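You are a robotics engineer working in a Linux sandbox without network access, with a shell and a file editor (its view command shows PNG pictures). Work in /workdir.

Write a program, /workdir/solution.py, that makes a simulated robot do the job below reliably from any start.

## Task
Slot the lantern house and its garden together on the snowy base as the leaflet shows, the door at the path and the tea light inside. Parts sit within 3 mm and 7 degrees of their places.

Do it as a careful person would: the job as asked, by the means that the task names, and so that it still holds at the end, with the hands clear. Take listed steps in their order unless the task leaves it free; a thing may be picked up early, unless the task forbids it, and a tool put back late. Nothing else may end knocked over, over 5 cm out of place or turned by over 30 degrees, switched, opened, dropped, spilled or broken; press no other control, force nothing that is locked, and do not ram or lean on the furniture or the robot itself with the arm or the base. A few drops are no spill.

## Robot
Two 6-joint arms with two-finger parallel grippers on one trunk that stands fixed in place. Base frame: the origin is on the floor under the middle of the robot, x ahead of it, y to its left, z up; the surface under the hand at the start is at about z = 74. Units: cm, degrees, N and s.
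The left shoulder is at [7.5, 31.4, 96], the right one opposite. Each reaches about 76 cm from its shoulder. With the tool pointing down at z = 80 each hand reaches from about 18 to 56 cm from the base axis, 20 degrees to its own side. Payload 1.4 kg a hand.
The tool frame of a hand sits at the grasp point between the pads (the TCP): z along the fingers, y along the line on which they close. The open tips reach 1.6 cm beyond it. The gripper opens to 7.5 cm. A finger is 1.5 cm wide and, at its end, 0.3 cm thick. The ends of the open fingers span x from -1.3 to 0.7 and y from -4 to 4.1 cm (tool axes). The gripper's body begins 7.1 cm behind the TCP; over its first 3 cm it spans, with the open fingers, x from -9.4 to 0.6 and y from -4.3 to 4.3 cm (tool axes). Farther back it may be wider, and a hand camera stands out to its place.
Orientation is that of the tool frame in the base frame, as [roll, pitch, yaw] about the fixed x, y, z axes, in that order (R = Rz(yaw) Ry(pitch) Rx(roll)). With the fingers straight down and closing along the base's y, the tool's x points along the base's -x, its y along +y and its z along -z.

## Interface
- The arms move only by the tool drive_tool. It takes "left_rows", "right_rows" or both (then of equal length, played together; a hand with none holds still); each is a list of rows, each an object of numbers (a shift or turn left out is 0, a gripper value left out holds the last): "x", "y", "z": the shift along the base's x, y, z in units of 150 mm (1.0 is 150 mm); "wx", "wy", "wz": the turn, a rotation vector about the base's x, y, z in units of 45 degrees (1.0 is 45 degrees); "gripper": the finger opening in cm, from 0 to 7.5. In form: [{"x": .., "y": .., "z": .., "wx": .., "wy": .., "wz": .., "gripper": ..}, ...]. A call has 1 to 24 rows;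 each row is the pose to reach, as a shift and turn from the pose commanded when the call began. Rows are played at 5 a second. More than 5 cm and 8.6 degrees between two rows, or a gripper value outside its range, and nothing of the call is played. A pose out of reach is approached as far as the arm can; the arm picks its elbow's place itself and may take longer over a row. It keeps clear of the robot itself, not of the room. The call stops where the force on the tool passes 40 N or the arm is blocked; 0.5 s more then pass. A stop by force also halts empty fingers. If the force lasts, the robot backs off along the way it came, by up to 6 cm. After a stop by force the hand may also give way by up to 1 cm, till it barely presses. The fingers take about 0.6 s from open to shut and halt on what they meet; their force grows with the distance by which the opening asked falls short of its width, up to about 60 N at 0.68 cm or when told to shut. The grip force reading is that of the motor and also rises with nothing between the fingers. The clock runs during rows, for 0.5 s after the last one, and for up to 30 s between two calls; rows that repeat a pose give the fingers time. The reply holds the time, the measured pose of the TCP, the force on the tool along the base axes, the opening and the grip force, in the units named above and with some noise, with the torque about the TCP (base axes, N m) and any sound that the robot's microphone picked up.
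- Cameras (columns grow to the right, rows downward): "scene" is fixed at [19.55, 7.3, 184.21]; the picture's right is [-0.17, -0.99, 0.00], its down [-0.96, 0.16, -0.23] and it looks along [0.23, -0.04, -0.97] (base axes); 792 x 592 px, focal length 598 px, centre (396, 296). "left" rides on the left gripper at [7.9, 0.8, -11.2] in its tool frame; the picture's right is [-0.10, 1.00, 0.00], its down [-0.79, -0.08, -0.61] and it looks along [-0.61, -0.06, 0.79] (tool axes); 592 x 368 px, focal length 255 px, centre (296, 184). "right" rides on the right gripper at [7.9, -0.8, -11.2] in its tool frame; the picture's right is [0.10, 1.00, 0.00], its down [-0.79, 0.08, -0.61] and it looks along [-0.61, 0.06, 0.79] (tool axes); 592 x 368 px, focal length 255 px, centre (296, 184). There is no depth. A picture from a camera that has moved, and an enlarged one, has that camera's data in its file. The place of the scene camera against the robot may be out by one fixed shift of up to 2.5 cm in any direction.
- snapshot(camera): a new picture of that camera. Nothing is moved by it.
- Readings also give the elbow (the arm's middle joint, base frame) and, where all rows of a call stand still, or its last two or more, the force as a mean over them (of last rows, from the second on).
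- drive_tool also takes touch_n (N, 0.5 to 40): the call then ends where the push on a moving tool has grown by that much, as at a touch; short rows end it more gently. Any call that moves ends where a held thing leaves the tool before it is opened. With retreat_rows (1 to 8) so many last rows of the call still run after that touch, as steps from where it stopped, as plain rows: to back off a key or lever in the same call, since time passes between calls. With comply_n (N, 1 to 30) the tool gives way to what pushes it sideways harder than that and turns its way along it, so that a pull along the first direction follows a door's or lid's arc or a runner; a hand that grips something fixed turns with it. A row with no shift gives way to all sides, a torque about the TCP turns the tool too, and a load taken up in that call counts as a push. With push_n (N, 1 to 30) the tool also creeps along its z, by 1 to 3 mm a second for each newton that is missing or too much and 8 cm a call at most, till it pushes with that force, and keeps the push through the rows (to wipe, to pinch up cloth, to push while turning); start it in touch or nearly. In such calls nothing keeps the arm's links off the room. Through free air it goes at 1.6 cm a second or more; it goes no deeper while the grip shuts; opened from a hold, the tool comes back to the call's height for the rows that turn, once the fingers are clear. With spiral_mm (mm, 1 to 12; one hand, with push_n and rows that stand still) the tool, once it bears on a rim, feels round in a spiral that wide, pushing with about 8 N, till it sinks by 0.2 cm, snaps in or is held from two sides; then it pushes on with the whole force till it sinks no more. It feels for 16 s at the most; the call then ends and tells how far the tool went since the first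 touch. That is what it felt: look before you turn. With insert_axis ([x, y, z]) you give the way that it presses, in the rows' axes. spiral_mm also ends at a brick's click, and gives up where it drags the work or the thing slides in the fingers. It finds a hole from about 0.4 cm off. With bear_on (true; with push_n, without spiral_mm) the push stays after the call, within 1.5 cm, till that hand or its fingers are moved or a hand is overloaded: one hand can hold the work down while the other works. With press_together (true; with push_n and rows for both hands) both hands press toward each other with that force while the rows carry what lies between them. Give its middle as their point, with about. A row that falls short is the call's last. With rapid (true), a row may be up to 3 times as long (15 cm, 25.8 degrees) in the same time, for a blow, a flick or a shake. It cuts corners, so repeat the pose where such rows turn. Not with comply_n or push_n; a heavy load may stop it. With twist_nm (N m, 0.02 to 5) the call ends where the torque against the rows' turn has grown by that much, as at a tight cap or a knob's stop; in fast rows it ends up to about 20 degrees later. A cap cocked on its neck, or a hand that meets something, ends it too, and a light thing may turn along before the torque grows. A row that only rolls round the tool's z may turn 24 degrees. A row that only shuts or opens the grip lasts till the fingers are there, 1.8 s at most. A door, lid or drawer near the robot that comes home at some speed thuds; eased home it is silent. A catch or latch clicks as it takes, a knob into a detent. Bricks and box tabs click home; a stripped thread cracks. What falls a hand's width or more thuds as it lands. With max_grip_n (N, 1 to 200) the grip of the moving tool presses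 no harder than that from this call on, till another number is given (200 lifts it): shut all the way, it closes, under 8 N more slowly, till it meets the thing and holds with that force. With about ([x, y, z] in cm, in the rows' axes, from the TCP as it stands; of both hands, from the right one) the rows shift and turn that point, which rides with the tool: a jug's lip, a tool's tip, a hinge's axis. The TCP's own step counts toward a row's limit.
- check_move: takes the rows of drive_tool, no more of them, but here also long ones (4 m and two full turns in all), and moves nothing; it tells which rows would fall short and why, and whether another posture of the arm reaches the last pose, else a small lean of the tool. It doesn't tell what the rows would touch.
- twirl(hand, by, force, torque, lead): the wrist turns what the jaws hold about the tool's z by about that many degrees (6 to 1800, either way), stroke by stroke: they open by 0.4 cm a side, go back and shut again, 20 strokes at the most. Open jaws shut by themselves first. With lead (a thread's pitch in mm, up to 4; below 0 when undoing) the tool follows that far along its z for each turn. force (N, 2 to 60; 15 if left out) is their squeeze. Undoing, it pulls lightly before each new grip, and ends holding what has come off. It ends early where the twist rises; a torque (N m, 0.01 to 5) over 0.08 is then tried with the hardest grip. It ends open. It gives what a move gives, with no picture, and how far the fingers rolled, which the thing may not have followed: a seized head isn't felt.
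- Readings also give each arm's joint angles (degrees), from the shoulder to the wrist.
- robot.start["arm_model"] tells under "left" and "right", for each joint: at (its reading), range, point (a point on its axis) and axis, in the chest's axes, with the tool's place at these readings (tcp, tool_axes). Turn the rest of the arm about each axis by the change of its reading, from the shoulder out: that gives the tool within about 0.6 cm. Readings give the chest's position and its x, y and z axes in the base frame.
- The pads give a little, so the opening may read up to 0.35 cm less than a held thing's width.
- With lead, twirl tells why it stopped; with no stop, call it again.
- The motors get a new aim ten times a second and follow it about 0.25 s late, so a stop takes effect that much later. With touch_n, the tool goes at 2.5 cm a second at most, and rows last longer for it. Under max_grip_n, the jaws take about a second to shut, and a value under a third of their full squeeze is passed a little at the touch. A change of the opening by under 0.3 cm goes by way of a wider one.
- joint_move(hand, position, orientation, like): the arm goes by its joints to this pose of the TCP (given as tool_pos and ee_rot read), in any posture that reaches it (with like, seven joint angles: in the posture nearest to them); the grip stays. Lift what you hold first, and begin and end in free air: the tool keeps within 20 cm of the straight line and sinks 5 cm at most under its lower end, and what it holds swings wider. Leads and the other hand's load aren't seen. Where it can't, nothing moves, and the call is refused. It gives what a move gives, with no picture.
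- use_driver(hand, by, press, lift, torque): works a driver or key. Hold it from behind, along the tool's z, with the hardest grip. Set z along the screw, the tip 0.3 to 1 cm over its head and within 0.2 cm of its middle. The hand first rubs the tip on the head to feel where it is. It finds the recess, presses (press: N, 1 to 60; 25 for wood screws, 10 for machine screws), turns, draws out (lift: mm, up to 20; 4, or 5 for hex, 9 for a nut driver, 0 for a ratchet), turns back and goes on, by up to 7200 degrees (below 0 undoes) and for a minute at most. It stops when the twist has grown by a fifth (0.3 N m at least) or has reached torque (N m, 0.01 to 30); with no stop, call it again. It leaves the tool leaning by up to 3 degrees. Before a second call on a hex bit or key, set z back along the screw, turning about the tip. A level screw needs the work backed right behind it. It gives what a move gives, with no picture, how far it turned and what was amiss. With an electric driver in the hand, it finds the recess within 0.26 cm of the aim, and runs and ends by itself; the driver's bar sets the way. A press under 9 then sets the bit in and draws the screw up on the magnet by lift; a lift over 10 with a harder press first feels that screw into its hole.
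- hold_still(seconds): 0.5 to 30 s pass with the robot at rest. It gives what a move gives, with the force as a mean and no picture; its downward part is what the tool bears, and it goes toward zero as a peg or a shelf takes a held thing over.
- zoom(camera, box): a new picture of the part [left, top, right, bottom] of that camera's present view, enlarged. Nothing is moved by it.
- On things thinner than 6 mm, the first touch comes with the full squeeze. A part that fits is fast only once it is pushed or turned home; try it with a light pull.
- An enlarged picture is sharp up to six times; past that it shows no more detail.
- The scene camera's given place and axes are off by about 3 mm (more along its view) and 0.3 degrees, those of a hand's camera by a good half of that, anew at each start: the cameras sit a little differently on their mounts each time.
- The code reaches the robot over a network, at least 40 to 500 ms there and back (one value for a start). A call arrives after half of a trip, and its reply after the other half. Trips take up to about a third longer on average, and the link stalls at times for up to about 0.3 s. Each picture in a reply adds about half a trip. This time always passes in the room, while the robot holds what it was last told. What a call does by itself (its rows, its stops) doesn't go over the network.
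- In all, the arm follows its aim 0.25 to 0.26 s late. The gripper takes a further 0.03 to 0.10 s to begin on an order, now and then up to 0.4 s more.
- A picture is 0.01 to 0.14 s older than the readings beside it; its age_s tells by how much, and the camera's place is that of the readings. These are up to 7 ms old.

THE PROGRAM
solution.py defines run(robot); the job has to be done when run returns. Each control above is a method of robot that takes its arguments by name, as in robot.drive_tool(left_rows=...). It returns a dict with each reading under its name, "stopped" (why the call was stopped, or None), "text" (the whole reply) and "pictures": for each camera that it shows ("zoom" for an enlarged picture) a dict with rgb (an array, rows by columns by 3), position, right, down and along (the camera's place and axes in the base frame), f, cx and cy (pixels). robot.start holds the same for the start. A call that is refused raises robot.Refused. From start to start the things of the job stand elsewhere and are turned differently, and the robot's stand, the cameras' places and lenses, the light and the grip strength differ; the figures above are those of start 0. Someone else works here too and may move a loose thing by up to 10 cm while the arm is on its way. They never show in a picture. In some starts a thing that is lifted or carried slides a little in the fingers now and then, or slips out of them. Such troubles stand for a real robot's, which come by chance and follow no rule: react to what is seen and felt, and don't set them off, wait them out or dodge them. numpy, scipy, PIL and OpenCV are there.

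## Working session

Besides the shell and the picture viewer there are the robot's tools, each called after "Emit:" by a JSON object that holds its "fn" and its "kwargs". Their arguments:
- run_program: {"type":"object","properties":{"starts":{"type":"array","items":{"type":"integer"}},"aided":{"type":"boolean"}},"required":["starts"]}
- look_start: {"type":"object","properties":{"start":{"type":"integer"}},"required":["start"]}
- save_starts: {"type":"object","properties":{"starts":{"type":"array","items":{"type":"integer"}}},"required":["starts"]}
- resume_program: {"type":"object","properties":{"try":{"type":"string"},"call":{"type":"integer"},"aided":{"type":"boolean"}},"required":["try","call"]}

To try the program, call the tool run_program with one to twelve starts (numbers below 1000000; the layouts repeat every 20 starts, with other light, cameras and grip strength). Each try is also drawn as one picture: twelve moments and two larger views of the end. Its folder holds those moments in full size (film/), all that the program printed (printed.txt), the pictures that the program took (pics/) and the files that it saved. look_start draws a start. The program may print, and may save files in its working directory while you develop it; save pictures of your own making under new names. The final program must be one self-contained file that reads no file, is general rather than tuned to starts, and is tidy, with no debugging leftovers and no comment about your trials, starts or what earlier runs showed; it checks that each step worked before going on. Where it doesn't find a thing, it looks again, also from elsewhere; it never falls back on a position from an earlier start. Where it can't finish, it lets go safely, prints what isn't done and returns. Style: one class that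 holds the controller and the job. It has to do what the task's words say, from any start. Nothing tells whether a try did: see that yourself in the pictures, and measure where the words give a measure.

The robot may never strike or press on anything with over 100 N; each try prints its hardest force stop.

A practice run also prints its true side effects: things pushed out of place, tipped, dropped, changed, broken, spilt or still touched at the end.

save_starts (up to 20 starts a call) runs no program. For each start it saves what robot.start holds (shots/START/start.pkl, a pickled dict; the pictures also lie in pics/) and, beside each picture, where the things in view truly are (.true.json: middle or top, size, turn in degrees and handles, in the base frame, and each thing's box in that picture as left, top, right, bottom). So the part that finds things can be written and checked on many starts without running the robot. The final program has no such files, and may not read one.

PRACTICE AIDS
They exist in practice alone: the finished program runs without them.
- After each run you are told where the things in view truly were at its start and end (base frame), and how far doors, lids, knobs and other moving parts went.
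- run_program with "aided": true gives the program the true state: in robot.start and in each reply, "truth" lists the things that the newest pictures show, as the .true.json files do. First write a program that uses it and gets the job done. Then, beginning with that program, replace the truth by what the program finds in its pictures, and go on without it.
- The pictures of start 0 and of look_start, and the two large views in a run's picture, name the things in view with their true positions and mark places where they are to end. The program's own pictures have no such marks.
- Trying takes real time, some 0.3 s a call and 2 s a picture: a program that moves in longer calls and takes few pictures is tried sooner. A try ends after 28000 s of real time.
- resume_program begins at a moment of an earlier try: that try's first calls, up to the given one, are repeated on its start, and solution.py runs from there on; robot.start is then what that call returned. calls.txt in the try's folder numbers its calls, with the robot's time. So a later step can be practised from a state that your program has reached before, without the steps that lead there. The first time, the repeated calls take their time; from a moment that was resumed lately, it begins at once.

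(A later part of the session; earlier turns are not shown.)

```bash
cd /workdir; cat src/e_control.py
```

```text
# ------------------------------------------------------------------------------- the controller

# What is unknown of each arm: its joints' zeros, their passing play, and the pose of its shoulder.
JOINT_ZEROS, JOINT_PLAY = [1.5, 1.0, 1.5, 3.5, 2.0, 2.0], [0.12, 0.12, 0.18, 0.25, 0.25, 0.15]
SHOULDER_POSE, STAND_POSE, JITTER = [1.2, 0.4, 0.6, 0.4, 0.9, 0.1], [20, 20, 10], np.repeat([0.03, 0.08], 3)
# Hand poses in the robot's frame, for the left side: x, y, z, heading, tilt.
PARK, AGAINST_WALL = (23, 47, 100, 0, 5), (30, 47, 102, 0, 30)
OUTLOOKS = [(26, 22, 100, -25, 0), (42, 20, 100, -10, 10), (30, 20, 99, -70, 0), (36, 12, 98, 45, 10)]
WATCH_POSTS = np.array([(x, y, 98) for x in (22, 30, 38, 46) for y in (2, 14, 26, 38, 50)])
MEETING_PLACE = (26, -8, 89), (40, 8, 97)
GRIP_FORCE, FULL_FORCE, TOUCH, LET_GO, WIDE = 35, 200, 7, 1.1, 2.2
STRETCHED, NO_WAY, PATIENCE = 25, 1e3, 18
FUMBLES = [(0, 0), (0, 0), (0, 0.12), (0, -0.12), (0.12, 0), (-0.12, 0)]


def cheapest(costs, count):
    """The indices of up to so many of the least costs that are possible at all."""
    return np.argsort(costs)[:min((costs < NO_WAY).sum(), count)]


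def cheaper(way, other):
    return other if other.cost < way.cost else way


def lowest(bodies):
    """The height of the lowest point of the bodies, each a shape with a series of poses."""
    return np.min([apply(poses, model.corners)[..., 2].min(1) for model, poses in bodies], 0)


class Builder:
    """Holds the robot, what is known of the things around it, and the job."""

    def __init__(self, robot):
        self.robot, self.reply = robot, robot.start
        self.errors = np.r_[-ARM_REACH, np.zeros(38)]
        self.doubt = np.diag(np.square(STAND_POSE + 2 * (JOINT_ZEROS + JOINT_PLAY + SHOULDER_POSE)))
        self.board, self.trunk = thing('board', board_shape()), thing('trunk', trunk_shape())
        self.leaflet = thing('leaflet', leaflet_shape(), shift(20, 0, TABLE_Z))
        self.parts = {item.name: item for item in make_parts()}
        self.base, self.base_placed = self.parts['base'], False
        self.arms = [self.make_arm(hand, 3 + 18 * i) for i, hand in enumerate(SIDE)]
        self.frames = {**self.parts, 'board': self.board}
        self.update_arms()

    def make_arm(self, hand, first):
        tool = thing(hand + ' hand', hand_shape())
        mount = inv(self.reading(hand)) @ camera_pose(self.reply['pictures'][hand])
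        return Record(hand=hand, first=first, tool=tool, mount=mount, camera=thing('camera', None, mount, tool),
                      fingers=[thing('finger', finger_shape(side), parent=tool) for side in (1, -1)],
                      command=self.reading(hand), read=self.reading(hand), gap=0.0, parked=False,
                      load=None, width=0.0, origin=None)

    # ---- where the hands truly are

    def reading(self, hand):
        pose = shift(*self.reply[hand + '_tool_pos'])
        pose[:3, :3] = Rotation.from_euler('xyz', self.reply[hand + '_ee_rot'], degrees=True).as_matrix()
        return pose

    @staticmethod
    def arm_errors(arm, errors):
        """The true place of the arm's foot, and what is to be added to its joint readings."""
        own = errors[..., arm.first:arm.first + 18]
        shoulder = shift(SHOULDER_X, SIDE[arm.hand] * SHOULDER_Y, SHOULDER_Z)
        stand = planar(errors[..., 0], errors[..., 1], -BOARD_OVER_FLOOR, errors[..., 2])
        return stand @ shoulder @ from_vector(own[..., 12:]) @ inv(shoulder), own[..., :6] + own[..., 6:12]

    def true_pose(self, arm, joints, errors=None):
        foot, offsets = self.arm_errors(arm, self.errors if errors is None else errors)
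        return foot @ forward(arm.hand, joints + offsets)

    def joints_for(self, arm, poses):
        foot, offsets = self.arm_errors(arm, self.errors)
        return inverse(arm.hand, inv(foot) @ poses, JOINT_LOW[2] + 1 + offsets[2]) - offsets

    def within_limits(self, arm, poses):
        return self.joints_for(arm, poses).clip(JOINT_LOW + 1, JOINT_HIGH - 1)

    def aim(self, arm):
        return self.true_pose(arm, inverse(arm.hand, arm.command))

    def update_arms(self):
        self.trunk.pose = planar(*self.errors[:2], -BOARD_OVER_FLOOR, self.errors[2])
        for arm in self.arms:
            arm.gap = self.reply[arm.hand + '_finger_gap']
            arm.tool.pose = self.true_pose(arm, inverse(arm.hand, arm.read))
            for finger, side in zip(arm.fingers, (1, -1)):
                finger.pose = shift(y=side * arm.gap / 2)

    def sensitivity(self, arm):
        """The predicted pose of the hand and its derivative by the errors."""
        steps = np.vstack([np.zeros(39), np.eye(39) * 0.01])
        poses = self.true_pose(arm, inverse(arm.hand, arm.read), self.errors + steps)
        return poses[0], to_vector(inv(poses[0]) @ poses[1:]).T / 0.01

    def hand_doubt(self, arm):
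        slope = self.sensitivity(arm)[1]
        return slope @ self.doubt @ slope.T + np.diag(JITTER ** 2)

    def learn(self, arm, covariance):
        """Corrects the arm's errors by the pose in which the hand has just been seen (a Kalman step)."""
        before = self.errors
        for _ in range(4):
            (predicted, slope), expected = self.sensitivity(arm), self.hand_doubt(arm)
            miss = to_vector(inv(predicted) @ arm.tool.pose) + slope @ (self.errors - before)
            gain = self.doubt @ slope.T @ np.linalg.inv(expected)
            self.errors = before + gain @ miss
        self.doubt = self.doubt - gain @ (expected - covariance) @ gain.T

    def forget_play(self, arm, distance):
        play, keep = np.arange(arm.first + 6, arm.first + 12), np.ones(39)
        keep[play] = np.exp(-0.1 - distance / 12)
        self.errors, self.doubt = self.errors * keep, self.doubt * np.outer(keep, keep)
        self.doubt[play, play] += (1 - keep[play] ** 2) * np.square(JOINT_PLAY)

    # ---- moving

    def call(self, arm, rows, **options):
        self.reply = self.robot.drive_tool(**{arm.hand + '_rows': rows}, **options)
        for each in self.arms:
            each.read = self.reading(each.hand)
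        self.update_arms()
        return self.reply['stopped']

    def play(self, arm, joints, **options):
        """Drives through these joint angles, at least one row each. Returns why it stopped, if it did."""
        commands = rows_through(arm.hand, np.vstack([inverse(arm.hand, arm.command), joints]))
        self.forget_play(arm, apart(arm.command, commands[-1])[0])
        arm.parked = False
        for chunk in np.array_split(commands, (len(commands) + 23) // 24):
            steps = np.c_[(chunk - arm.command)[:, :3, 3] / 15, to_vector(chunk @ inv(arm.command))[:, 3:] / 45]
            stopped = self.call(arm, [dict(zip(('x', 'y', 'z', 'wx', 'wy', 'wz'), row)) for row in steps.tolist()], **options)
            arm.command = arm.read if stopped or 'out of reach' in self.reply['text'] else chunk[-1]
            if arm.load and (arm.gap < max(arm.width - 0.7, 0.08) or 'left the tool' in (stopped or '')):
                item, arm.load = arm.load, None
                lose(item)
                raise InterruptedError(f'the {item.name} slipped out of the fingers')
            if stopped:
                return stopped
        return None

    def move(self, arm, goal, step=1.0, **options):
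        """Goes straight to a true pose, by that many cm a row."""
        start = self.aim(arm)
        return self.play(arm, self.within_limits(arm, between(start, goal, row_shares(start, goal, step, 3 * step))), **options)

    def swing(self, arm, joints):
        """Goes evenly in the joints to these angles."""
        if self.play(arm, joints) and apart(arm.read, forward(arm.hand, joints))[0] > 2.5:
            raise InterruptedError(f'the {arm.hand} arm was stopped on its way')

    def set_fingers(self, arm, opening, force=GRIP_FORCE):
        return self.call(arm, [{'gripper': float(min(opening, 7.5))}], max_grip_n=force)

    def other(self, arm):
        return self.arms[arm is self.arms[0]]

    def holder(self, item):
        return next((arm for arm in self.arms if arm.load is item), None)

    def found(self):
        return [item for item in self.parts.values() if present(item)]

    def landmarks(self):
        return self.found() + [self.board]

    def things(self):
        hands = [piece for arm in self.arms for piece in [arm.tool] + arm.fingers]
        return hands + self.landmarks() + [self.leaflet, self.trunk]

    def obstacles(self, arm):
        return [item for item in self.things() if not rides_on(item, arm.tool)]

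    @staticmethod
    def room(bodies, others):
        """The least gap between the bodies and the others or the table."""
        gaps = [clearance(model, poses, other.shape, world(other)) for model, poses in bodies for other in others]
        return np.min(gaps + [lowest(bodies) - TABLE_Z], 0)

    @staticmethod
    def hand_bodies(arm, poses, gap):
        return [(arm.tool.shape, poses)] + [(finger.shape, poses @ shift(y=side * gap / 2))
                                            for finger, side in zip(arm.fingers, (1, -1))]

    def moving_bodies(self, arm, poses):
        load = [(arm.load.shape, poses @ arm.load.pose)] if arm.load else []
        return self.hand_bodies(arm, poses, arm.gap) + load

    def travel(self, arm, goal, alone=True):
        """Takes the hand over everything in the way to a true pose, or as near to it as the arm reaches."""
        if alone:
            self.park(self.other(arm))
        ends = np.array([self.aim(arm), self.true_pose(arm, self.within_limits(arm, goal))])
        heights = lowest(self.moving_bodies(arm, ends))
        near = norm(ends[0, :2, 3] - ends[1, :2, 3]) < 7 and apart(*ends)[1] < 20
        best = (-np.inf, None)
        for level in (0, 10.5, 14.5, 18, 22)[0 if near else 1:]:
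            over = self.within_limits(arm, raised(ends, np.maximum(level - heights, 0)))
            corners = np.array([inverse(arm.hand, arm.command), *over, self.within_limits(arm, goal)])
            poses = self.true_pose(arm, np.vstack([np.linspace(a, b, count) for a, b, count
                                                   in zip(corners, corners[1:], (6, 30, 6))]))
            gaps = self.room(self.moving_bodies(arm, poses), self.obstacles(arm))
            need = np.min([gap + 0.15 * apart(end, poses)[0] for gap, end in zip(gaps[[0, -1]], ends)], 0)
            best = max(best, ((gaps - np.minimum(need, 1.8)).min(), corners), key=lambda trial: trial[0])
            if best[0] > -0.3:
                break
        if best[0] < -1.5:
            raise InterruptedError(f'the {arm.hand} hand has no free way')
        for before, corner in zip(best[1], best[1][1:]):
            if abs(corner - before).max() > 0.3:
                self.swing(arm, corner)

    @staticmethod
    def own_side(arm, place):
        """Joint angles for a place of the left hand, or for its mirror image."""
        x, y, z, heading, tilt = place
        return inverse(arm.hand, hand_pose(x, SIDE[arm.hand] * y, z, SIDE[arm.hand] * heading, tilt))

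    def park(self, arm):
        if not arm.parked:
            self.travel(arm, self.true_pose(arm, self.own_side(arm, PARK)), alone=False)
            arm.parked = True

    # ---- looking

    def close_up(self, arm, view, points):
        box = zoom_box(view, points)
        return make_view(self.robot.zoom(camera=arm.hand, box=box)['pictures']['zoom'], arm.camera)

    def picture(self, arm):
        picture = self.robot.snapshot(camera=arm.hand)['pictures'][arm.hand]
        arm.read = camera_pose(picture) @ inv(arm.mount)
        self.update_arms()
        return make_view(picture, arm.camera)

    def fit_camera(self, arm):
        """Finds how the camera sits on the hand, from the outline of the fingers."""
        self.set_fingers(arm, 7.5)
        wide = self.picture(arm)
        views = [wide, self.close_up(arm, wide, apply(arm.tool.pose, [(0, -5, 1.6), (0, 5, 1.6)]))]
        things, free = [arm.tool] + arm.fingers, freedom(arm.camera, [0.25] * 3 + [0.2] * 3)
        search(wide, things, arm.fingers, free, 1000)
        refine(views, things, arm.fingers, [free], (8, 4, 3))

    def loose_things(self):
        return [item for item in self.found() if not item.parent and not in_rack(item)]

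    def freedom_of(self, item, factor=1):
        """The ways in which the fingers, a slot or the ground leave the item free."""
        holder = self.holder(item)
        if holder:
            by_edges = item.flat and holder.width > PLY
            spread = [0.1, 0.1, 0.1, 1.5, 1.5, 1.5] if by_edges else [0.1, 0, 0.1, 0.15, 1.5, 0.15]
            return freedom(item, factor * np.array(spread), holder.tool.pose @ shift(z=1.2))
        if item is self.base:
            return upright_freedom(item, 0.2 * factor, 0, 0, 0.7 * factor)
        if item.flat and item.parent or in_rack(item):
            return freedom(item, factor * np.array([0.06, 0, 0.12 if item.parent else 0, 1.0, 0.8, 0.5]))
        return upright_freedom(item, 0.2 * factor, 0 if item.parent else 0.1 * factor, 1.5 * factor, 2.0 * factor)

    def register(self, arm, view, loose):
        """Fits the hand and the loose things to a wide view. Returns the hand's freedom, or None if nothing fits."""
        things, wanted, doubt = self.things(), self.landmarks(), self.hand_doubt(arm)
        hand, vagueness = freedom(arm.tool, doubt), np.sqrt(np.trace(doubt[3:, 3:]))
        freedoms = [hand] + [self.freedom_of(item) for item in loose]
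        if vagueness > 3:
            fit_board(view, hand)
        starts = [(free.item, free.item.pose) for free in freedoms]
        for attempt in range(6 if vagueness > 3 else 3):
            if attempt or vagueness > 0.8:
                spread = np.linalg.inv(np.linalg.inv(doubt * 4 ** attempt) + np.diag(np.repeat([1.5, 2.5], 3) ** -2))
                search(view, things, wanted, freedom(arm.tool, spread), 3000)
            hand.covariance = refine([view], things, wanted, freedoms, (8, 4))[:6, :6]
            agreed, amount = np.sum([(item.share * item.amount, item.amount) for item in wanted], 0)
            if agreed > 25 and max(agreed / amount, self.board.share - 0.08) > (0.62 if vagueness > 1.5 else 0.5):
                return hand
            for item, pose in starts:
                item.pose = pose
        self.update_arms()
        return None

    def look(self, arm, loose, points=None):
        """Takes a picture, and a close-up of the points, and fits the hand's pose and the loose things' to them.
        Returns the wide view, or None if it shows too little that is known."""
        view = self.picture(arm)
        hand = self.register(arm, view, [item for item in loose if points is None or not item.parent])
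        if hand is None:
            return None
        if points is not None:
            things, wanted = self.things(), self.landmarks()
            views, view.enlarged = [view, self.close_up(arm, view, points)], np.array(zoom_box(view, points))
            hand.covariance = refine(views, things, wanted, [hand] + [self.freedom_of(item) for item in loose])[:6, :6]
            for item in loose:
                if item.share < 0.65 and item.amount > 20 and not edge_on(view, item):
                    self.look_harder(views, item)
            view.enlarged = None
        self.learn(arm, hand.covariance)
        return view

    def look_harder(self, views, item):
        """Tries whether the item fits better a little way off."""
        best = (evidence(item) + 0.15 * item.amount, item.pose, item.share, item.amount)
        start = item.pose
        for factor in (3, 7):
            item.pose = start
            search(views[-1], self.things(), [item], self.freedom_of(item, factor), 1000)
            refine(views, self.things(), [item], [self.freedom_of(item, 2)])
            if item.share > FITS:
                best = max(best, (evidence(item), item.pose, item.share, item.amount), key=lambda fit: fit[0])
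        _, item.pose, item.share, item.amount = best

    def check(self, arm, loose, points):
        """A close look that must find the first of the loose things in place."""
        if self.look(arm, loose, points) is None:
            raise InterruptedError(f'the {arm.hand} camera did not find its bearings')
        if missing(loose[0]) and not self.holder(loose[0]):
            lose(loose[0])
            raise InterruptedError(f'the {loose[0].name} is not where it was')

    def vantage(self, arm, item, pose):
        """The hand pose from which the camera best sees the face of the item at this pose."""
        points, busy = apply(pose, item.shape.skin[::4]), self.other(arm)
        spots = apply(self.trunk.pose, WATCH_POSTS * (1, SIDE[arm.hand], 1))
        wrist = apply(inv(self.trunk.pose) @ busy.tool.pose, [(0, 0, 0), (-4, 0, -20), (8, 0, -12)])
        aside = SIDE[arm.hand] * (apply(inv(self.trunk.pose), spots)[:, None, 1] - wrist[:, 1])
        spots = spots[aside.min(1) > min(16, aside.min(1).max() - 1)]
        ways = points.mean(0) - spots
        headings = np.degrees(np.arctan2(ways[:, 1], ways[:, 0]))[:, None] + np.repeat([-30, -15, 0, 15, 30], 5)
        posts = hand_pose(*spots.T[..., None], headings, np.tile([0, 10, 20, 32, 45], 5))
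        seen = apply(inv(posts @ arm.camera.pose), points.mean(0)[None])[..., 0, :]
        off_centre = norm((seen[..., :2] / seen[..., 2:] - (0, -0.38)) / (0.8, 0.25), axis=-1)
        costs = self.reach_cost(arm, posts, 0) / 20 + off_centre ** 4 / 20
        screens, best = [each for each in self.obstacles(arm) if each is not item], []
        for post, cost in zip(posts[np.arange(len(posts)), costs.argmin(1)], costs.min(1)):
            view = Record(camera=thing('camera', pose=post @ arm.camera.pose), f=1.0, centre=np.zeros(2))
            way = points.mean(0) - view.camera.pose[:3, 3]
            free = cast(view, screens, project(view, points))[0] > apply(inv(view.camera.pose), points)[:, 2] - 0.3
            facing = min(abs(way @ pose[:3, 1]) / norm(way), 0.6) if item.flat or item.twin == 180 else 0.6
            best.append((free.mean() * facing - norm(way) / 300 - cost, post))
        return max(best, key=lambda trial: trial[0])[1]

    def watch(self, arm, item, pose):
        """Brings this hand to where it sees the item at this pose."""
        self.travel(arm, self.vantage(arm, item, pose), alone=False)
        self.clear_view(arm)

    def clear_view(self, arm):
        if not arm.load and arm.gap < 7:
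            self.set_fingers(arm, 7.5)

    def on_table(self, points):
        before_leaflet = apply(inv(self.leaflet.pose), points)
        return inside(points, TABLE) & ((before_leaflet[:, 0] < 0.5) | (abs(before_leaflet[:, 1]) > 21))

    def over_base(self, points):
        return (abs(apply(inv(world(self.base)), points)[:, :2]) < self.base.shape.high[:2]).all(1) & self.base.known

    def on_sight_line(self, view, item, spot, rest):
        """The item in a rest and in all its turns, on the base or the ground, where the camera sees it at the spot."""
        pixel, lain = project(view, spot[None]), resting(item.shape, rest)
        height = apply(lain, [item.shape.centre])[0, 2]
        floor = BASE_HEIGHT if self.over_base(on_level(view, pixel, BASE_HEIGHT + height))[0] else ground(spot)
        return list(planar(*on_level(view, pixel, floor + height)[0, :2], floor, np.array(item.turns)) @ lain)

    def find_again(self, arm, view, item):
        """Tries whether a lost thing is where it was, in its rack or in its seat."""
        last = item.pose
        seats = [(each.seats[0], self.frames[each.on]) for each in STEPS if each.name == item.name]
        for item.pose, item.parent in [(last, None)] + [(item.rack, None)] * item.flat + seats:
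            item.known = True
            if present(item) and inside(project(view, [middle(item)])[0], [(0, 0), view.size], 15):
                if self.look(arm, [item], corners_of(item)) and item.share > FOUND and item.amount > 45:
                    return
        item.pose, item.parent, item.known = last, None, False

    def detect(self, arm, view, item):
        """Searches the present view for a thing whose place is not known."""
        others, last = self.things(), item.pose
        spots, areas = sightings(view, others, item, [each for each in others if not among(each, self.landmarks())])
        nearness = 1 / (1 + item.seen * (norm(spots - middle(item), axis=1) / 12) ** 2)
        spots = spots[np.argsort(-areas * nearness)]
        for spot in spots[self.on_table(spots)][:3]:
            views = [view]
            if item is not self.base:
                views.append(self.close_up(arm, view, spot + 0.8 * max(item.shape.size) * AROUND))
            for rests, rise, rock in [(item.rests, 0.2, item.rock), (item.rests + item.tumbles, 0.6, 12)][:1 + item.seen]:
                poses = [pose for rest in rests for pose in self.on_sight_line(view, item, spot, rest)]
                recognise(views, others + [item], item, poses, rise, rock * (item is not self.base))
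                if item.share > FOUND and item.amount > 45:
                    item.known = item.seen = True
                    return
        item.pose = last

    def level_base(self):
        self.base.pose = planar(*self.base.pose[:2, 3], BASE_HEIGHT, yaw_of(self.base.pose))

    def review(self, step):
        """Judges whether the part was last seen in its place; if so, it rides on what carries it from now on."""
        item, on = self.parts[step.name], self.frames[step.on]
        pose, centre = inv(world(on)) @ world(item), [item.shape.centre]
        offset = norm(apply(step.seats, centre)[:, 0] - apply(pose, centre), axis=1)
        angle = apart(step.seats, pose)[1] if len(item.turns) > 1 else tilt_of(pose)
        item.pose, item.parent = (pose, on) if ((offset < 0.42) & (angle < 6.5)).any() else (world(item), None)
        if missing(item):
            lose(item)

    def take_stock(self, arm, view):
        """Gives up things that are no longer where they were, and searches the view for those that aren't known."""
        for item in self.parts.values():
            walled_in = item.name == 'tea light' and item.parent
            if present(item) and item.share < MISFITS and item.amount > 12 and not (walled_in or self.holder(item)):
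                if self.look(arm, [item], corners_of(item)) and missing(item):
                    lose(item)
        for item in self.parts.values():
            if not item.known:
                if item.seen:
                    self.find_again(arm, view, item)
                if not item.known:
                    self.detect(arm, view, item)
                if item.known and item is self.base:
                    self.level_base()
                    self.base_placed = False
                elif item.known and self.base.known:
                    self.review(STEP_OF[item.name])
            if item.known and unsure(item) and item.amount > 12:
                compare_twin(self.close_up(arm, view, corners_of(item)), self.things(), item)

    def outlooks(self):
        """Arms with poses to look from: toward where things were lost, and then over the whole table."""
        for item in self.parts.values():
            side = np.sign((inv(self.trunk.pose) @ world(item))[1, 3])
            for arm in sorted(self.arms, key=lambda each: -side * SIDE[each.hand]):
                if item.seen and not item.known:
                    self.park(self.other(arm))
                    yield arm, self.vantage(arm, item, lying(item, middle(item), 0, item.rests[0]))
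        for place in OUTLOOKS:
            for arm in self.arms:
                aside = RANDOM.uniform(-1, 1, 5) * (3, 5, 1, 12, 4) * self.base_placed
                yield arm, self.true_pose(arm, self.own_side(arm, place + aside))

    def survey(self, least=2):
        """Looks over the table from at least so many places, and on till every part has been found."""
        for count, (arm, pose) in enumerate(self.outlooks(), 1):
            self.travel(arm, pose)
            self.clear_view(arm)
            view = self.look(arm, self.loose_things())
            if view is None:
                self.doubt[:3, :3] += np.diag([2.0, 2.0, 3.0]) ** 2
                continue
            if evidence(self.leaflet) < 8:
                search(view, self.things(), [self.leaflet], freedom(self.leaflet, [2.5, 4, 0, 0, 0, 8]), 2000)
                refine([view], self.things(), [self.leaflet], [freedom(self.leaflet, [1, 1, 0, 0, 0, 2])])
            self.take_stock(arm, view)
            if count >= least and all(item.known and not unsure(item) for item in self.parts.values()):
                return

    def get_ready(self):
        """Spreads the arms, and finds how the cameras sit."""
        for arm in self.arms:
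            self.swing(arm, np.r_[self.own_side(arm, PARK)[0], inverse(arm.hand, arm.command)[1:]])
        for arm in self.arms:
            self.swing(arm, self.own_side(arm, AGAINST_WALL))
            self.fit_camera(arm)
```

```bash
cd /workdir; cat src/f_handling.py
```

```text
    # ---- planning

    def reach_cost(self, arm, poses, rise):
        """What it costs to reach these poses and to rise from them, by the joints' limits and the hand's tilt."""
        joints = self.joints_for(arm, np.stack([poses, raised(poses, rise)]))
        margin = np.minimum(joint_margin(joints), joints[..., 2] - STRETCHED).min(0)
        tilt = ((180 - tilt_of(poses)) / 42) ** 2 * np.where(poses[..., 2, 0] > 0, 2, 1)
        return np.where(margin > 3, 10 / np.maximum(margin, 3) + tilt, NO_WAY)

    def reach_costs(self, poses, rise):
        return np.array([self.reach_cost(arm, poses, rise) for arm in self.arms])

    def surroundings(self, item):
        return [other for other in self.landmarks() + [self.leaflet, self.trunk] if other is not item]

    def room_cost(self, poses, opening, others):
        """What it costs to have an open hand at these poses, by how near it comes to the others."""
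        gap = self.room(self.hand_bodies(self.arms[0], poses, opening), others)
        return np.where(gap > 0.1, 2 * np.maximum(1 - gap, 0) ** 2, NO_WAY)

    def with_room(self, item, costs, poses, openings, enough=40):
        """Adds the cost of the room to each arm's costs, from the cheapest on till enough are possible."""
        least, room = costs.min(0).ravel(), np.full(costs[0].size, NO_WAY)
        poses, openings = poses.reshape(-1, 4, 4), np.broadcast_to(openings, costs[0].shape).ravel()
        rank = least.reshape(-1, costs.shape[-1]).argsort(0).argsort(0).ravel()
        order = np.argsort(least + 2 * rank)[:min((least < NO_WAY).sum(), 800)]
        for first in range(0, len(order), 80):
            some = order[first:first + 80]
            room[some] = self.room_cost(poses[some], openings[some], self.surroundings(item))
            if (room < NO_WAY).sum() >= enough:
                break
        return costs + room.reshape(costs[0].shape)

    def holds_at(self, item, grasps, pose):
        """The grasps, with what each costs each arm where the item lies at this pose."""
        picks = pose @ grasps.pose
        return grasps, self.with_room(item, grasps.cost + self.reach_costs(picks, 3), picks, grasps.opening, 200)

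    def holds_now(self, item, grasps):
        holder = self.holder(item)
        if holder is None:
            return self.holds_at(item, grasps, world(item))
        return (np.rec.array([(inv(item.pose), holder.width, holder.width + LET_GO, 0, False)], GRASP),
                np.array([[0.0 if arm is holder else NO_WAY] for arm in self.arms]))

    def seat_costs(self, step, grasps, costs, enough=40):
        """The step's goals, and the cost of reaching them for each arm, goal and grasp."""
        goals = world(self.frames[step.on]) @ step.seats
        puts = goals[:, None] @ grasps.pose
        costs = costs[..., None, :] + self.reach_costs(puts, step.entry + 1.5)
        return goals, self.with_room(self.parts[step.name], costs, puts, grasps.width + LET_GO, enough)

    def onward_costs(self, step, grasps):
        """What the step costs each arm once it holds the part with each of the grasps."""
        return self.seat_costs(step, grasps, grasps.cost, 200)[1].min(1)

    def plan(self, step, holds):
        """The cheapest way to do the step with one of these holds; it costs NO_WAY or more if there is none."""
        goals, costs = self.seat_costs(step, *holds)
        hand, goal, grasp = np.unravel_index(costs.argmin(), costs.shape)
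        return Record(cost=costs.min(), step=step, arm=self.arms[hand], grasp=holds[0][grasp], goal=goals[goal])

    def free_spots(self, item, keep_clear=NO_POINTS):
        """Level places on the board or the table with room round them, the handiest first."""
        spots = np.mgrid[-27:16:3, -45:40:3, :1].reshape(3, -1).T.astype(float)
        radius = norm(np.sort(item.shape.size)[1:]) / 2
        taken = np.vstack([apply(world(other), other.shape.skin) for other in self.found() if other is not item]
                          + [RACK_POINTS, keep_clear])
        room = KDTree(taken[:, :2]).query(spots[:, :2])[0] - radius
        level = abs((abs(spots[:, :2]) - BOARD_HALF).max(1)) > radius
        ahead = apply(inv(self.trunk.pose), spots)
        good = (room > 1.5) & level & ~self.over_base(spots) & (ahead[:, 0] > 21 + radius)
        good &= inside(spots, SAFE_GROUND, radius) & self.on_table(spots)
        order = np.argsort(norm(ahead[:, :2] - (34, 0), axis=1) / 6 - np.minimum(room, 5))
        return spots[order[good[order]], :2]

    def cheapest_at(self, poses, grasps, costs):
        """For each pose of an item, the least cost of reaching it with one of the grasps that the costs allow."""
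        totals = [np.full(len(poses), NO_WAY)]
        for arm, own in zip(self.arms, costs):
            for grasp in cheapest(own, 60):
                hands = poses @ grasps.pose[grasp]
                sunk = lowest(self.hand_bodies(arm, hands, grasps.opening[grasp])) < ground(poses[:, :3, 3])
                totals.append(own[grasp] + self.reach_cost(arm, hands, 3) + NO_WAY * sunk)
        return np.min(totals, 0)

    def plan_halt(self, item, holds, onward=None, keep_clear=NO_POINTS):
        """A way to set the item down in its rack or at a free spot, from which the onward step can be done."""
        if item.flat:
            return self.plan(step(item.name, item.rack, ALONG, 0.8, on='board'), holds)
        leans = not item.parent and apart(world(item), settled(item))[1] > 12
        poses = np.array([lying(item, spot, yaw, rest) for spot in self.free_spots(item, keep_clear)[:60:2]
                          for rest in item.rests + [item.pose] * int(leans) for yaw in range(0, 360, 30)]).reshape(-1, 4, 4)
        costs, best = self.cheapest_at(poses, *holds), Record(cost=NO_WAY)
        if onward:
            costs += self.cheapest_at(poses, item.grasps, self.onward_costs(onward, item.grasps))
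        for count, index in enumerate(cheapest(costs, 300)):
            if costs[index] + count / 20 >= best.cost:
                break
            way = self.plan(step(item.name, poses[index], [0], 0.2, on='board'), holds)
            if onward and way.cost < best.cost:
                way.cost += self.plan(onward, self.holds_at(item, item.grasps, way.goal)).cost
            best = cheaper(best, way)
        return best

    def plan_halts(self, item, holds):
        """A way to stand the item upright at a free spot, or to a halt from which that can be done."""
        places = [lying(item, spot, 0, item.rests[0]) for spot in self.free_spots(item)[:40:4]]
        if not places:
            return Record(cost=NO_WAY)
        stand = step(item.name, np.array(places), ALL_ROUND[::2], 0.2, on='board')
        way = self.plan(stand, holds) if tilt_of(world(item)) > 45 else Record(cost=NO_WAY)
        return way if way.cost < NO_WAY else self.plan_halt(item, holds, stand)

    def meeting_cost(self, arm, poses):
        """What it costs to have the hand here and to back off; the camera should have the board in view."""
        costs = np.maximum(self.reach_cost(arm, poses, 0), self.reach_cost(arm, poses @ shift(z=-6), 0))
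        return costs + 6 * np.maximum((poses @ arm.camera.pose)[..., 2, 2] + 0.7, 0)

    def plan_handover(self, item, holds, takes, onward):
        """A way to pass the item to the other hand, for which each of the takes has these onward costs."""
        places = apply(self.trunk.pose, RANDOM.uniform(*MEETING_PLACE, (2500, 3)))
        turns = Rotation.from_quat(RANDOM.normal(size=(len(places), 4))).as_rotvec(degrees=True)
        poses, best = from_vector(np.c_[places, turns]) @ shift(*-item.shape.centre), Record(cost=NO_WAY)
        others, backs = self.surroundings(item), shift(z=np.array([0, -2.5, -6]))
        poses = poses[self.room([(item.shape, poses)], others) > 2.5]
        for giver, giving, taking in zip(self.arms, holds[1], onward[::-1]):
            some = cheapest(taking, 60)
            if not len(some) or giving.min() >= NO_WAY:
                continue
            taking, some = taking[some] + self.meeting_cost(self.other(giver), poses[:, None] @ takes.pose[some]), takes[some]
            for index in cheapest(giving, 12):
                give = holds[0][index]
                costs = taking + giving[index] + self.meeting_cost(giver, poses @ give.pose)[:, None]
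                costs += self.passing_cost(give, some)
                for pose, take in zip(*np.unravel_index(cheapest(costs.ravel(), 20), costs.shape)):
                    hands = poses[pose] @ np.concatenate([give.pose @ backs, some.pose[take] @ backs])
                    if costs[pose, take] < best.cost and self.room(self.hand_bodies(giver, hands, 7.5), others).min() > 1.5:
                        best = Record(cost=costs[pose, take], step=None, arm=giver, grasp=give, goal=poses[pose], take=some[take])
        return best

    def passing_cost(self, give, takes):
        """What it costs to bring one hand to each of the takes while the other holds on, and to take that one away."""
        aloft, arm, gaps = shift(z=100), self.arms[0], []
        for out, back in ((0, 0), (0, 2.5), (0, 6), (2.5, 0)):
            giver = [thing('hand', *body) for body in self.hand_bodies(arm, aloft @ give.pose @ shift(z=-out), give.width + 0.5)]
            gaps.append(self.room(self.hand_bodies(arm, aloft @ takes.pose @ shift(z=-back), takes.width + WIDE), giver))
        gap = np.min(gaps, 0)
        return np.where(gap > 0.3, 3 * np.maximum(1.5 - gap, 0) ** 2, NO_WAY)

    def plan_route(self, goal):
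        """The way to do a step, or else the first leg of a way round, by halts or by the other hand."""
        item = self.parts[goal.name]
        for grasps in (item.grasps, item.all_grasps):
            holds = self.holds_now(item, grasps)
            way = self.plan(goal, holds)
            if not item.flat and way.cost > 8:
                way = cheaper(way, self.plan_halt(item, holds, goal))
            if not item.flat and way.cost >= NO_WAY:
                way = self.plan_halts(item, holds)
            if way.cost < NO_WAY:
                return way
        way = self.plan_handover(item, holds, item.grasps, self.onward_costs(goal, item.grasps))
        if way.cost >= NO_WAY:
            spare = item.all_grasps[~item.all_grasps.low]
            way = self.plan_handover(item, holds, spare, spare.cost + RANDOM.uniform(0, 4, (2, len(spare))))
        return way

    def rehearse(self, pose):
        """The cost of the whole building with the base at this pose, and the things that it would shut in."""
        before, total, shut_in = [(item, item.pose, item.parent) for item in self.parts.values()], 0, []
        self.base.pose = pose
        for each in STEPS:
            item = self.parts[each.name]
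            holds = self.holds_now(item, item.grasps)
            cost = self.plan(each, holds).cost
            if cost > 8 and not item.flat:
                shut_in += [item] * bool(holds[1].min() >= NO_WAY)
                cost = min(cost, self.onward_costs(each, item.grasps).min() + 4)
            total += min(cost, 30)
            item.pose, item.parent = each.seats[0], self.frames[each.on]
        for item, pose, parent in before:
            item.pose, item.parent = pose, parent
        return total, shut_in

    def base_costs(self, poses):
        """How hard the building is to reach with the base at each of these poses."""
        total = np.zeros(len(poses))
        for each in STEPS[1:]:
            item, costs = self.parts[each.name], []
            seats = (poses if each.on == 'base' else poses @ ROOF_SEAT)[:, None] @ each.seats
            for arm in self.arms:
                picks = item.grasps.cost + (self.reach_cost(arm, item.pose @ item.grasps.pose, 3) if item.flat else 0)
                some = np.argsort(picks)[:10]
                puts = self.reach_cost(arm, seats[:, :, None] @ item.grasps.pose[some], each.entry + 1.5)
                costs.append((puts + picks[some]).min((1, 2)))
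            total += np.minimum(np.min(costs, 0), 30)
        return total

    def sweeps(self, path, points):
        """Whether the base comes too near to the points along this path."""
        gaps = (abs(apply(inv(path), points)[..., :2]) - self.base.shape.high[:2]).max(2).min(1)
        return gaps.min() < min(1.0, gaps[0] - 0.05) or gaps[-1] < 1.0

    def plan_asides(self, items, path):
        """Ways to move the items clear of the base along this path."""
        swept = np.vstack([apply(path, self.base.shape.skin * grow).reshape(-1, 3) for grow in (1, (1.25, 1.35, 1))])
        return [self.plan_halt(item, self.holds_now(item, item.all_grasps), keep_clear=swept) for item in items]

    def plan_base(self):
        """Where the base is best built on, how to carry it there, and how to move things out of the way first."""
        grid = np.mgrid[-8:5:2, -6:5:2, 0:360:15].reshape(3, -1)
        goals = planar(grid[0], grid[1], BASE_HEIGHT, grid[2])
        slots = apply(goals, [(x, y, 0) for x, y, _ in SLOTS.values()])
        ahead = apply(inv(self.trunk.pose) @ goals, self.base.shape.corners)[..., 0].min(1)
        goals = goals[(abs(slots[..., 0]).max(1) < BOARD_HALF[0] - 1) & (ahead > 22)]
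        distance, angle = apart(self.base.pose, goals)
        efforts, (limit, shut_in), trials = 2 + distance / 15 + angle / 120, self.rehearse(self.base.pose), 0
        best, grasps = Record(arm=None, path=self.base.pose[None], asides=[], shut_in=shut_in), self.base.grasps
        fixed = np.vstack([RACK_POINTS] + [corners_of(item) for item in self.found() if in_rack(item)])
        for guess, effort, goal in sorted(zip(self.base_costs(goals) + efforts, efforts, goals), key=lambda trial: trial[0]):
            if guess >= limit or trials >= (8 if limit < 40 else 20):
                break
            path = between(self.base.pose, goal, np.linspace(0, 1, 13))
            if self.sweeps(path, fixed):
                continue
            blocking = [item for item in self.loose_things() if item is not self.base and self.sweeps(path, corners_of(item))]
            reach = (grasps.cost + self.reach_costs(path[:, None] @ grasps.pose, 3).max(1)) / 2 + 3 * len(blocking) + effort
            if guess + reach.min() - effort >= limit:
                continue
            (cost, shut_in), trials = self.rehearse(goal), trials + 1
            for hand, index in zip(*np.unravel_index(cheapest(reach.ravel(), 20), reach.shape)):
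                hands, others = path @ grasps.pose[index], self.surroundings(self.base)
                if cost + reach[hand, index] < limit and self.room_cost(hands, grasps.opening[index], others).max() < NO_WAY:
                    asides = self.plan_asides(blocking, path)
                    if all(aside.cost < NO_WAY for aside in asides):
                        limit = cost + reach[hand, index]
                        best = Record(arm=self.arms[hand], grasp=grasps[index], path=path, asides=asides, shut_in=shut_in)
                    break
        best.asides += [aside for aside in self.plan_asides(best.shut_in, best.path) if aside.cost < NO_WAY]
        return best

    # ---- handling

    def settle(self, arm, goal):
        """Makes up for the hand's miss of a pose. It arrives from above, so the joints rub as in the descent to come."""
        start = self.aim(arm)
        aim = tidy(goal @ inv(arm.tool.pose) @ start)
        way = [between(start, raised(aim, 0.7), row_shares(start, raised(aim, 0.7), 1.0, 3)), raised(aim, [0.7, 0.35, 0])]
        self.play(arm, self.within_limits(arm, np.concatenate(way)))

    def feel_to(self, arm, goal, step=0.4):
        """Shifts the hand to the goal's place unless it touches something. Returns the distance left."""
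        for _ in range(2):
            before = arm.tool.pose[:3, 3]
            stopped = self.move(arm, shift(*(goal[:3, 3] - before)) @ self.aim(arm), step, touch_n=TOUCH)
            if not stopped or norm(arm.tool.pose[:3, 3] - before) < 0.15:
                break
        return norm(goal[:3, 3] - arm.tool.pose[:3, 3])

    def touch_down(self, arm, depth):
        self.move(arm, raised(self.aim(arm), -depth), 0.2, touch_n=TOUCH)

    def rise(self, arm, height):
        self.move(arm, raised(self.aim(arm), height), 0.6)

    def grip(self, arm, item, grasp):
        """Brings the open fingers round the item, which may be in the other hand, and closes them on it."""
        giver, pick = self.holder(item), world(item) @ grasp.pose
        up = np.array([0, 0, 1]) - pick[2, 1] * pick[:3, 1]
        back = -pick[:3, 2] if giver or norm(up) < 0.7 else up / norm(up)
        height = ((corners_of(item) - apply(pick, [(0, 0, FINGERTIP)])) @ back).max() + 0.8
        opening, firmness = grasp.width + WIDE if giver else grasp.opening, FULL_FORCE if item is self.base else GRIP_FORCE

        def over(distance):
            return shift(*back * distance) @ world(item) @ grasp.pose

        self.travel(arm, over(height + 5), alone=not giver)
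        self.set_fingers(arm, opening)
        self.check(arm, [item], corners_of(item))
        self.travel(arm, over(height + 1), alone=not giver)
        self.move(arm, over(height))
        for _ in range(4):
            self.check(arm, [item], corners_of(item) if item is not self.base else apply(over(0), 3 * AROUND))
            miss = to_vector(inv(over(height)) @ arm.tool.pose)
            if abs(miss[1]) < 0.07 and norm(miss[:3]) < 0.2 and norm(miss[3:]) < 1.2:
                break
            self.settle(arm, over(height))
        if self.feel_to(arm, over(0)) < 0.35:
            if grasp.low:
                self.touch_down(arm, 0.5)
            self.look(arm, [item], apply(over(0), 3 * AROUND))
            self.set_fingers(arm, 0, firmness)
            if max(grasp.width - 0.45, 0.1) < arm.gap < grasp.width + 0.2:
                pads = shift(z=1.2)
                slide = to_vector(inv(arm.tool.pose @ pads) @ over(0) @ pads) * [1, 0, 1, 0, 1, 0]
                item.pose, item.parent = tidy(pads @ from_vector(slide) @ inv(pads) @ inv(grasp.pose)), arm.tool
                arm.load, arm.width, arm.origin = item, grasp.width, arm.tool.pose
                return
            self.set_fingers(arm, opening)
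        self.move(arm, over(height))
        item.lead = 0.0
        raise InterruptedError(f'the fingers missed the {item.name}')

    def take(self, arm, item, grasp):
        lift = 1.0 + (STEP_OF[item.name].entry if self.over_base(middle(item)[None])[0] else 1.0)
        self.grip(arm, item, grasp)
        if self.feel_to(arm, raised(arm.tool.pose, lift), 0.3) > 0.6:
            self.let_go(arm, None)
            raise InterruptedError(f'the {item.name} did not come free')

    def let_go(self, arm, parent):
        item, arm.load = arm.load, None
        item.parent, item.pose = parent, tidy(inv(world(parent)) @ world(item) if parent else world(item))
        self.set_fingers(arm, arm.width + LET_GO)
        self.rise(arm, max(corners_of(item)[:, 2].max() + 1.2 - apply(arm.tool.pose, [(0, 0, FINGERTIP)])[0, 2], 1.0))

    def hand_over(self, way):
        giver, taker, item = way.arm, self.other(way.arm), way.arm.load
        self.travel(giver, way.goal @ inv(item.pose))
        self.check(giver, [item], corners_of(item))
        self.grip(taker, item, way.take)
        giver.load = None
        self.set_fingers(giver, giver.width + LET_GO)
        self.move(giver, self.aim(giver) @ shift(z=-6), 0.6)
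        self.park(giver)

    def put(self, way):
        """Lines the held part up over its seat, lowers it home and lets it go."""
        arm, item, step, on = way.arm, way.arm.load, way.step, self.frames[way.step.on]
        seat, height, watcher = inv(world(on)) @ way.goal, step.entry + 0.45, self.other(arm)
        names = () if on is self.board else dict.fromkeys(('base', step.on, *step.supports))
        involved = [self.parts[name] for name in names] + [item]

        def over(level, offset=(0, 0)):
            return raised(world(on) @ seat @ shift(*offset), level) @ inv(item.pose)

        def scene():
            return np.vstack([corners_of(item), apply(world(on) @ seat, item.shape.corners)])

        self.travel(arm, over(height + 6))
        self.check(arm, involved, scene())
        self.travel(arm, over(height + 1.5))
        self.watch(watcher, item, raised(world(on) @ seat, height / 2))
        for offset in FUMBLES:
            self.move(arm, over(height + 0.5))
            for count in range(5):
                self.check(arm, involved, scene())
                if count == 0:
                    self.look(watcher, [item], scene())
                miss = to_vector(inv(over(height, offset) @ item.pose) @ world(item))
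                if norm(miss[:2]) < 0.06 and abs(miss[2]) < 0.2 and norm(miss[3:]) < 1.0:
                    break
                self.settle(arm, over(height, offset))
            if self.feel_to(arm, over(0.25, offset)) < 0.2:
                self.feel_to(arm, over(-0.3, offset), 0.12)
            if arm.tool.pose[2, 3] - over(0)[2, 3] < 0.3:
                item.pose = inv(arm.tool.pose) @ world(on) @ seat
                self.let_go(arm, None if on is self.board else on)
                if on is self.board and not in_rack(item):
                    item.pose = settled(item)
                self.look(arm, involved, corners_of(item))
                self.look(watcher, [item], corners_of(item))
                return
            self.rise(arm, over(height)[2, 3] - arm.tool.pose[2, 3])
        raise InterruptedError(f'the {item.name} did not go in')

    def deliver(self, item, way):
        if not way.arm.load:
            self.take(way.arm, item, way.grasp)
        if way.step:
            self.put(way)
        else:
            self.hand_over(way)

    def carry_base(self, way):
        arm = way.arm
        self.grip(arm, self.base, way.grasp)
        start = world(self.base)
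        self.rise(arm, 0.9)
        path = between(start, way.path[-1], row_shares(start, way.path[-1], 0.8, 3))
        self.play(arm, self.within_limits(arm, path @ inv(start) @ self.aim(arm)))
        self.touch_down(arm, 1.2)
        self.let_go(arm, None)
        self.level_base()
        self.rise(arm, 5)
        self.check(arm, [self.base], corners_of(self.base))

    def put_back(self, arm):
        """Lowers what the hand holds where it was taken, till it rests."""
        self.travel(arm, raised(arm.origin, 3))
        self.touch_down(arm, lowest(self.moving_bodies(arm, arm.tool.pose[None]))[0] - TABLE_Z)
        self.let_go(arm, None)

    # ---- the job

    def undone(self):
        return [each for each in STEPS if self.parts[each.name].parent is not self.frames[each.on]]

    def place_base(self):
        """Moves one thing out of the base's way, or the base to where both hands can work on it, if that is needed."""
        way = self.plan_base()
        if way.asides:
            self.deliver(self.parts[way.asides[0].step.name], way.asides[0])
        elif way.arm:
            self.carry_base(way)
        else:
            self.base_placed = True

    def advance(self):
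        """One leg of the work: with what a hand holds, or else with the base, or else with the next part."""
        held, undone = [STEP_OF[arm.load.name] for arm in self.arms if arm.load], self.undone()
        step, placing = (held + undone)[0], not (self.base_placed or held) and len(undone) == len(STEPS)
        item = self.parts[step.name]
        for needed in self.parts.values() if placing else (self.base, self.frames[step.on], item):
            if not needed.known:
                raise InterruptedError(f'the {needed.name} was not found')
        if placing:
            self.place_base()
            return
        way = self.plan_route(step) if step is undone[0] else self.plan_halt(item, self.holds_now(item, item.grasps))
        if way.cost >= NO_WAY:
            raise InterruptedError(f'no hand can bring the {item.name} to its place')
        self.deliver(item, way)
        if way.step is step:
            self.review(step)

    def build(self):
        """Does the steps in their order. After any trouble, and at the end, it looks round before it goes on."""
        self.get_ready()
        tries, outlooks = Counter(), 4
        while outlooks or self.undone():
            tries[len(self.undone())] += 1
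            if max(tries.values()) > PATIENCE:
                raise InterruptedError('there was no headway')
            try:
                if outlooks:
                    self.survey(outlooks)
                    outlooks = 0
                else:
                    self.advance()
                    outlooks = 0 if self.undone() else 4
            except InterruptedError as trouble:
                print(f'{trouble}; looking round')
                outlooks = max(outlooks, 2)

    def finish(self):
        """Sets down what a hand still holds, and takes both hands clear."""
        for arm in sorted(self.arms, key=lambda each: not each.load):
            try:
                if arm.load:
                    self.put_back(arm)
                self.park(arm)
            except (InterruptedError, self.robot.Refused) as trouble:
                print(trouble)
```

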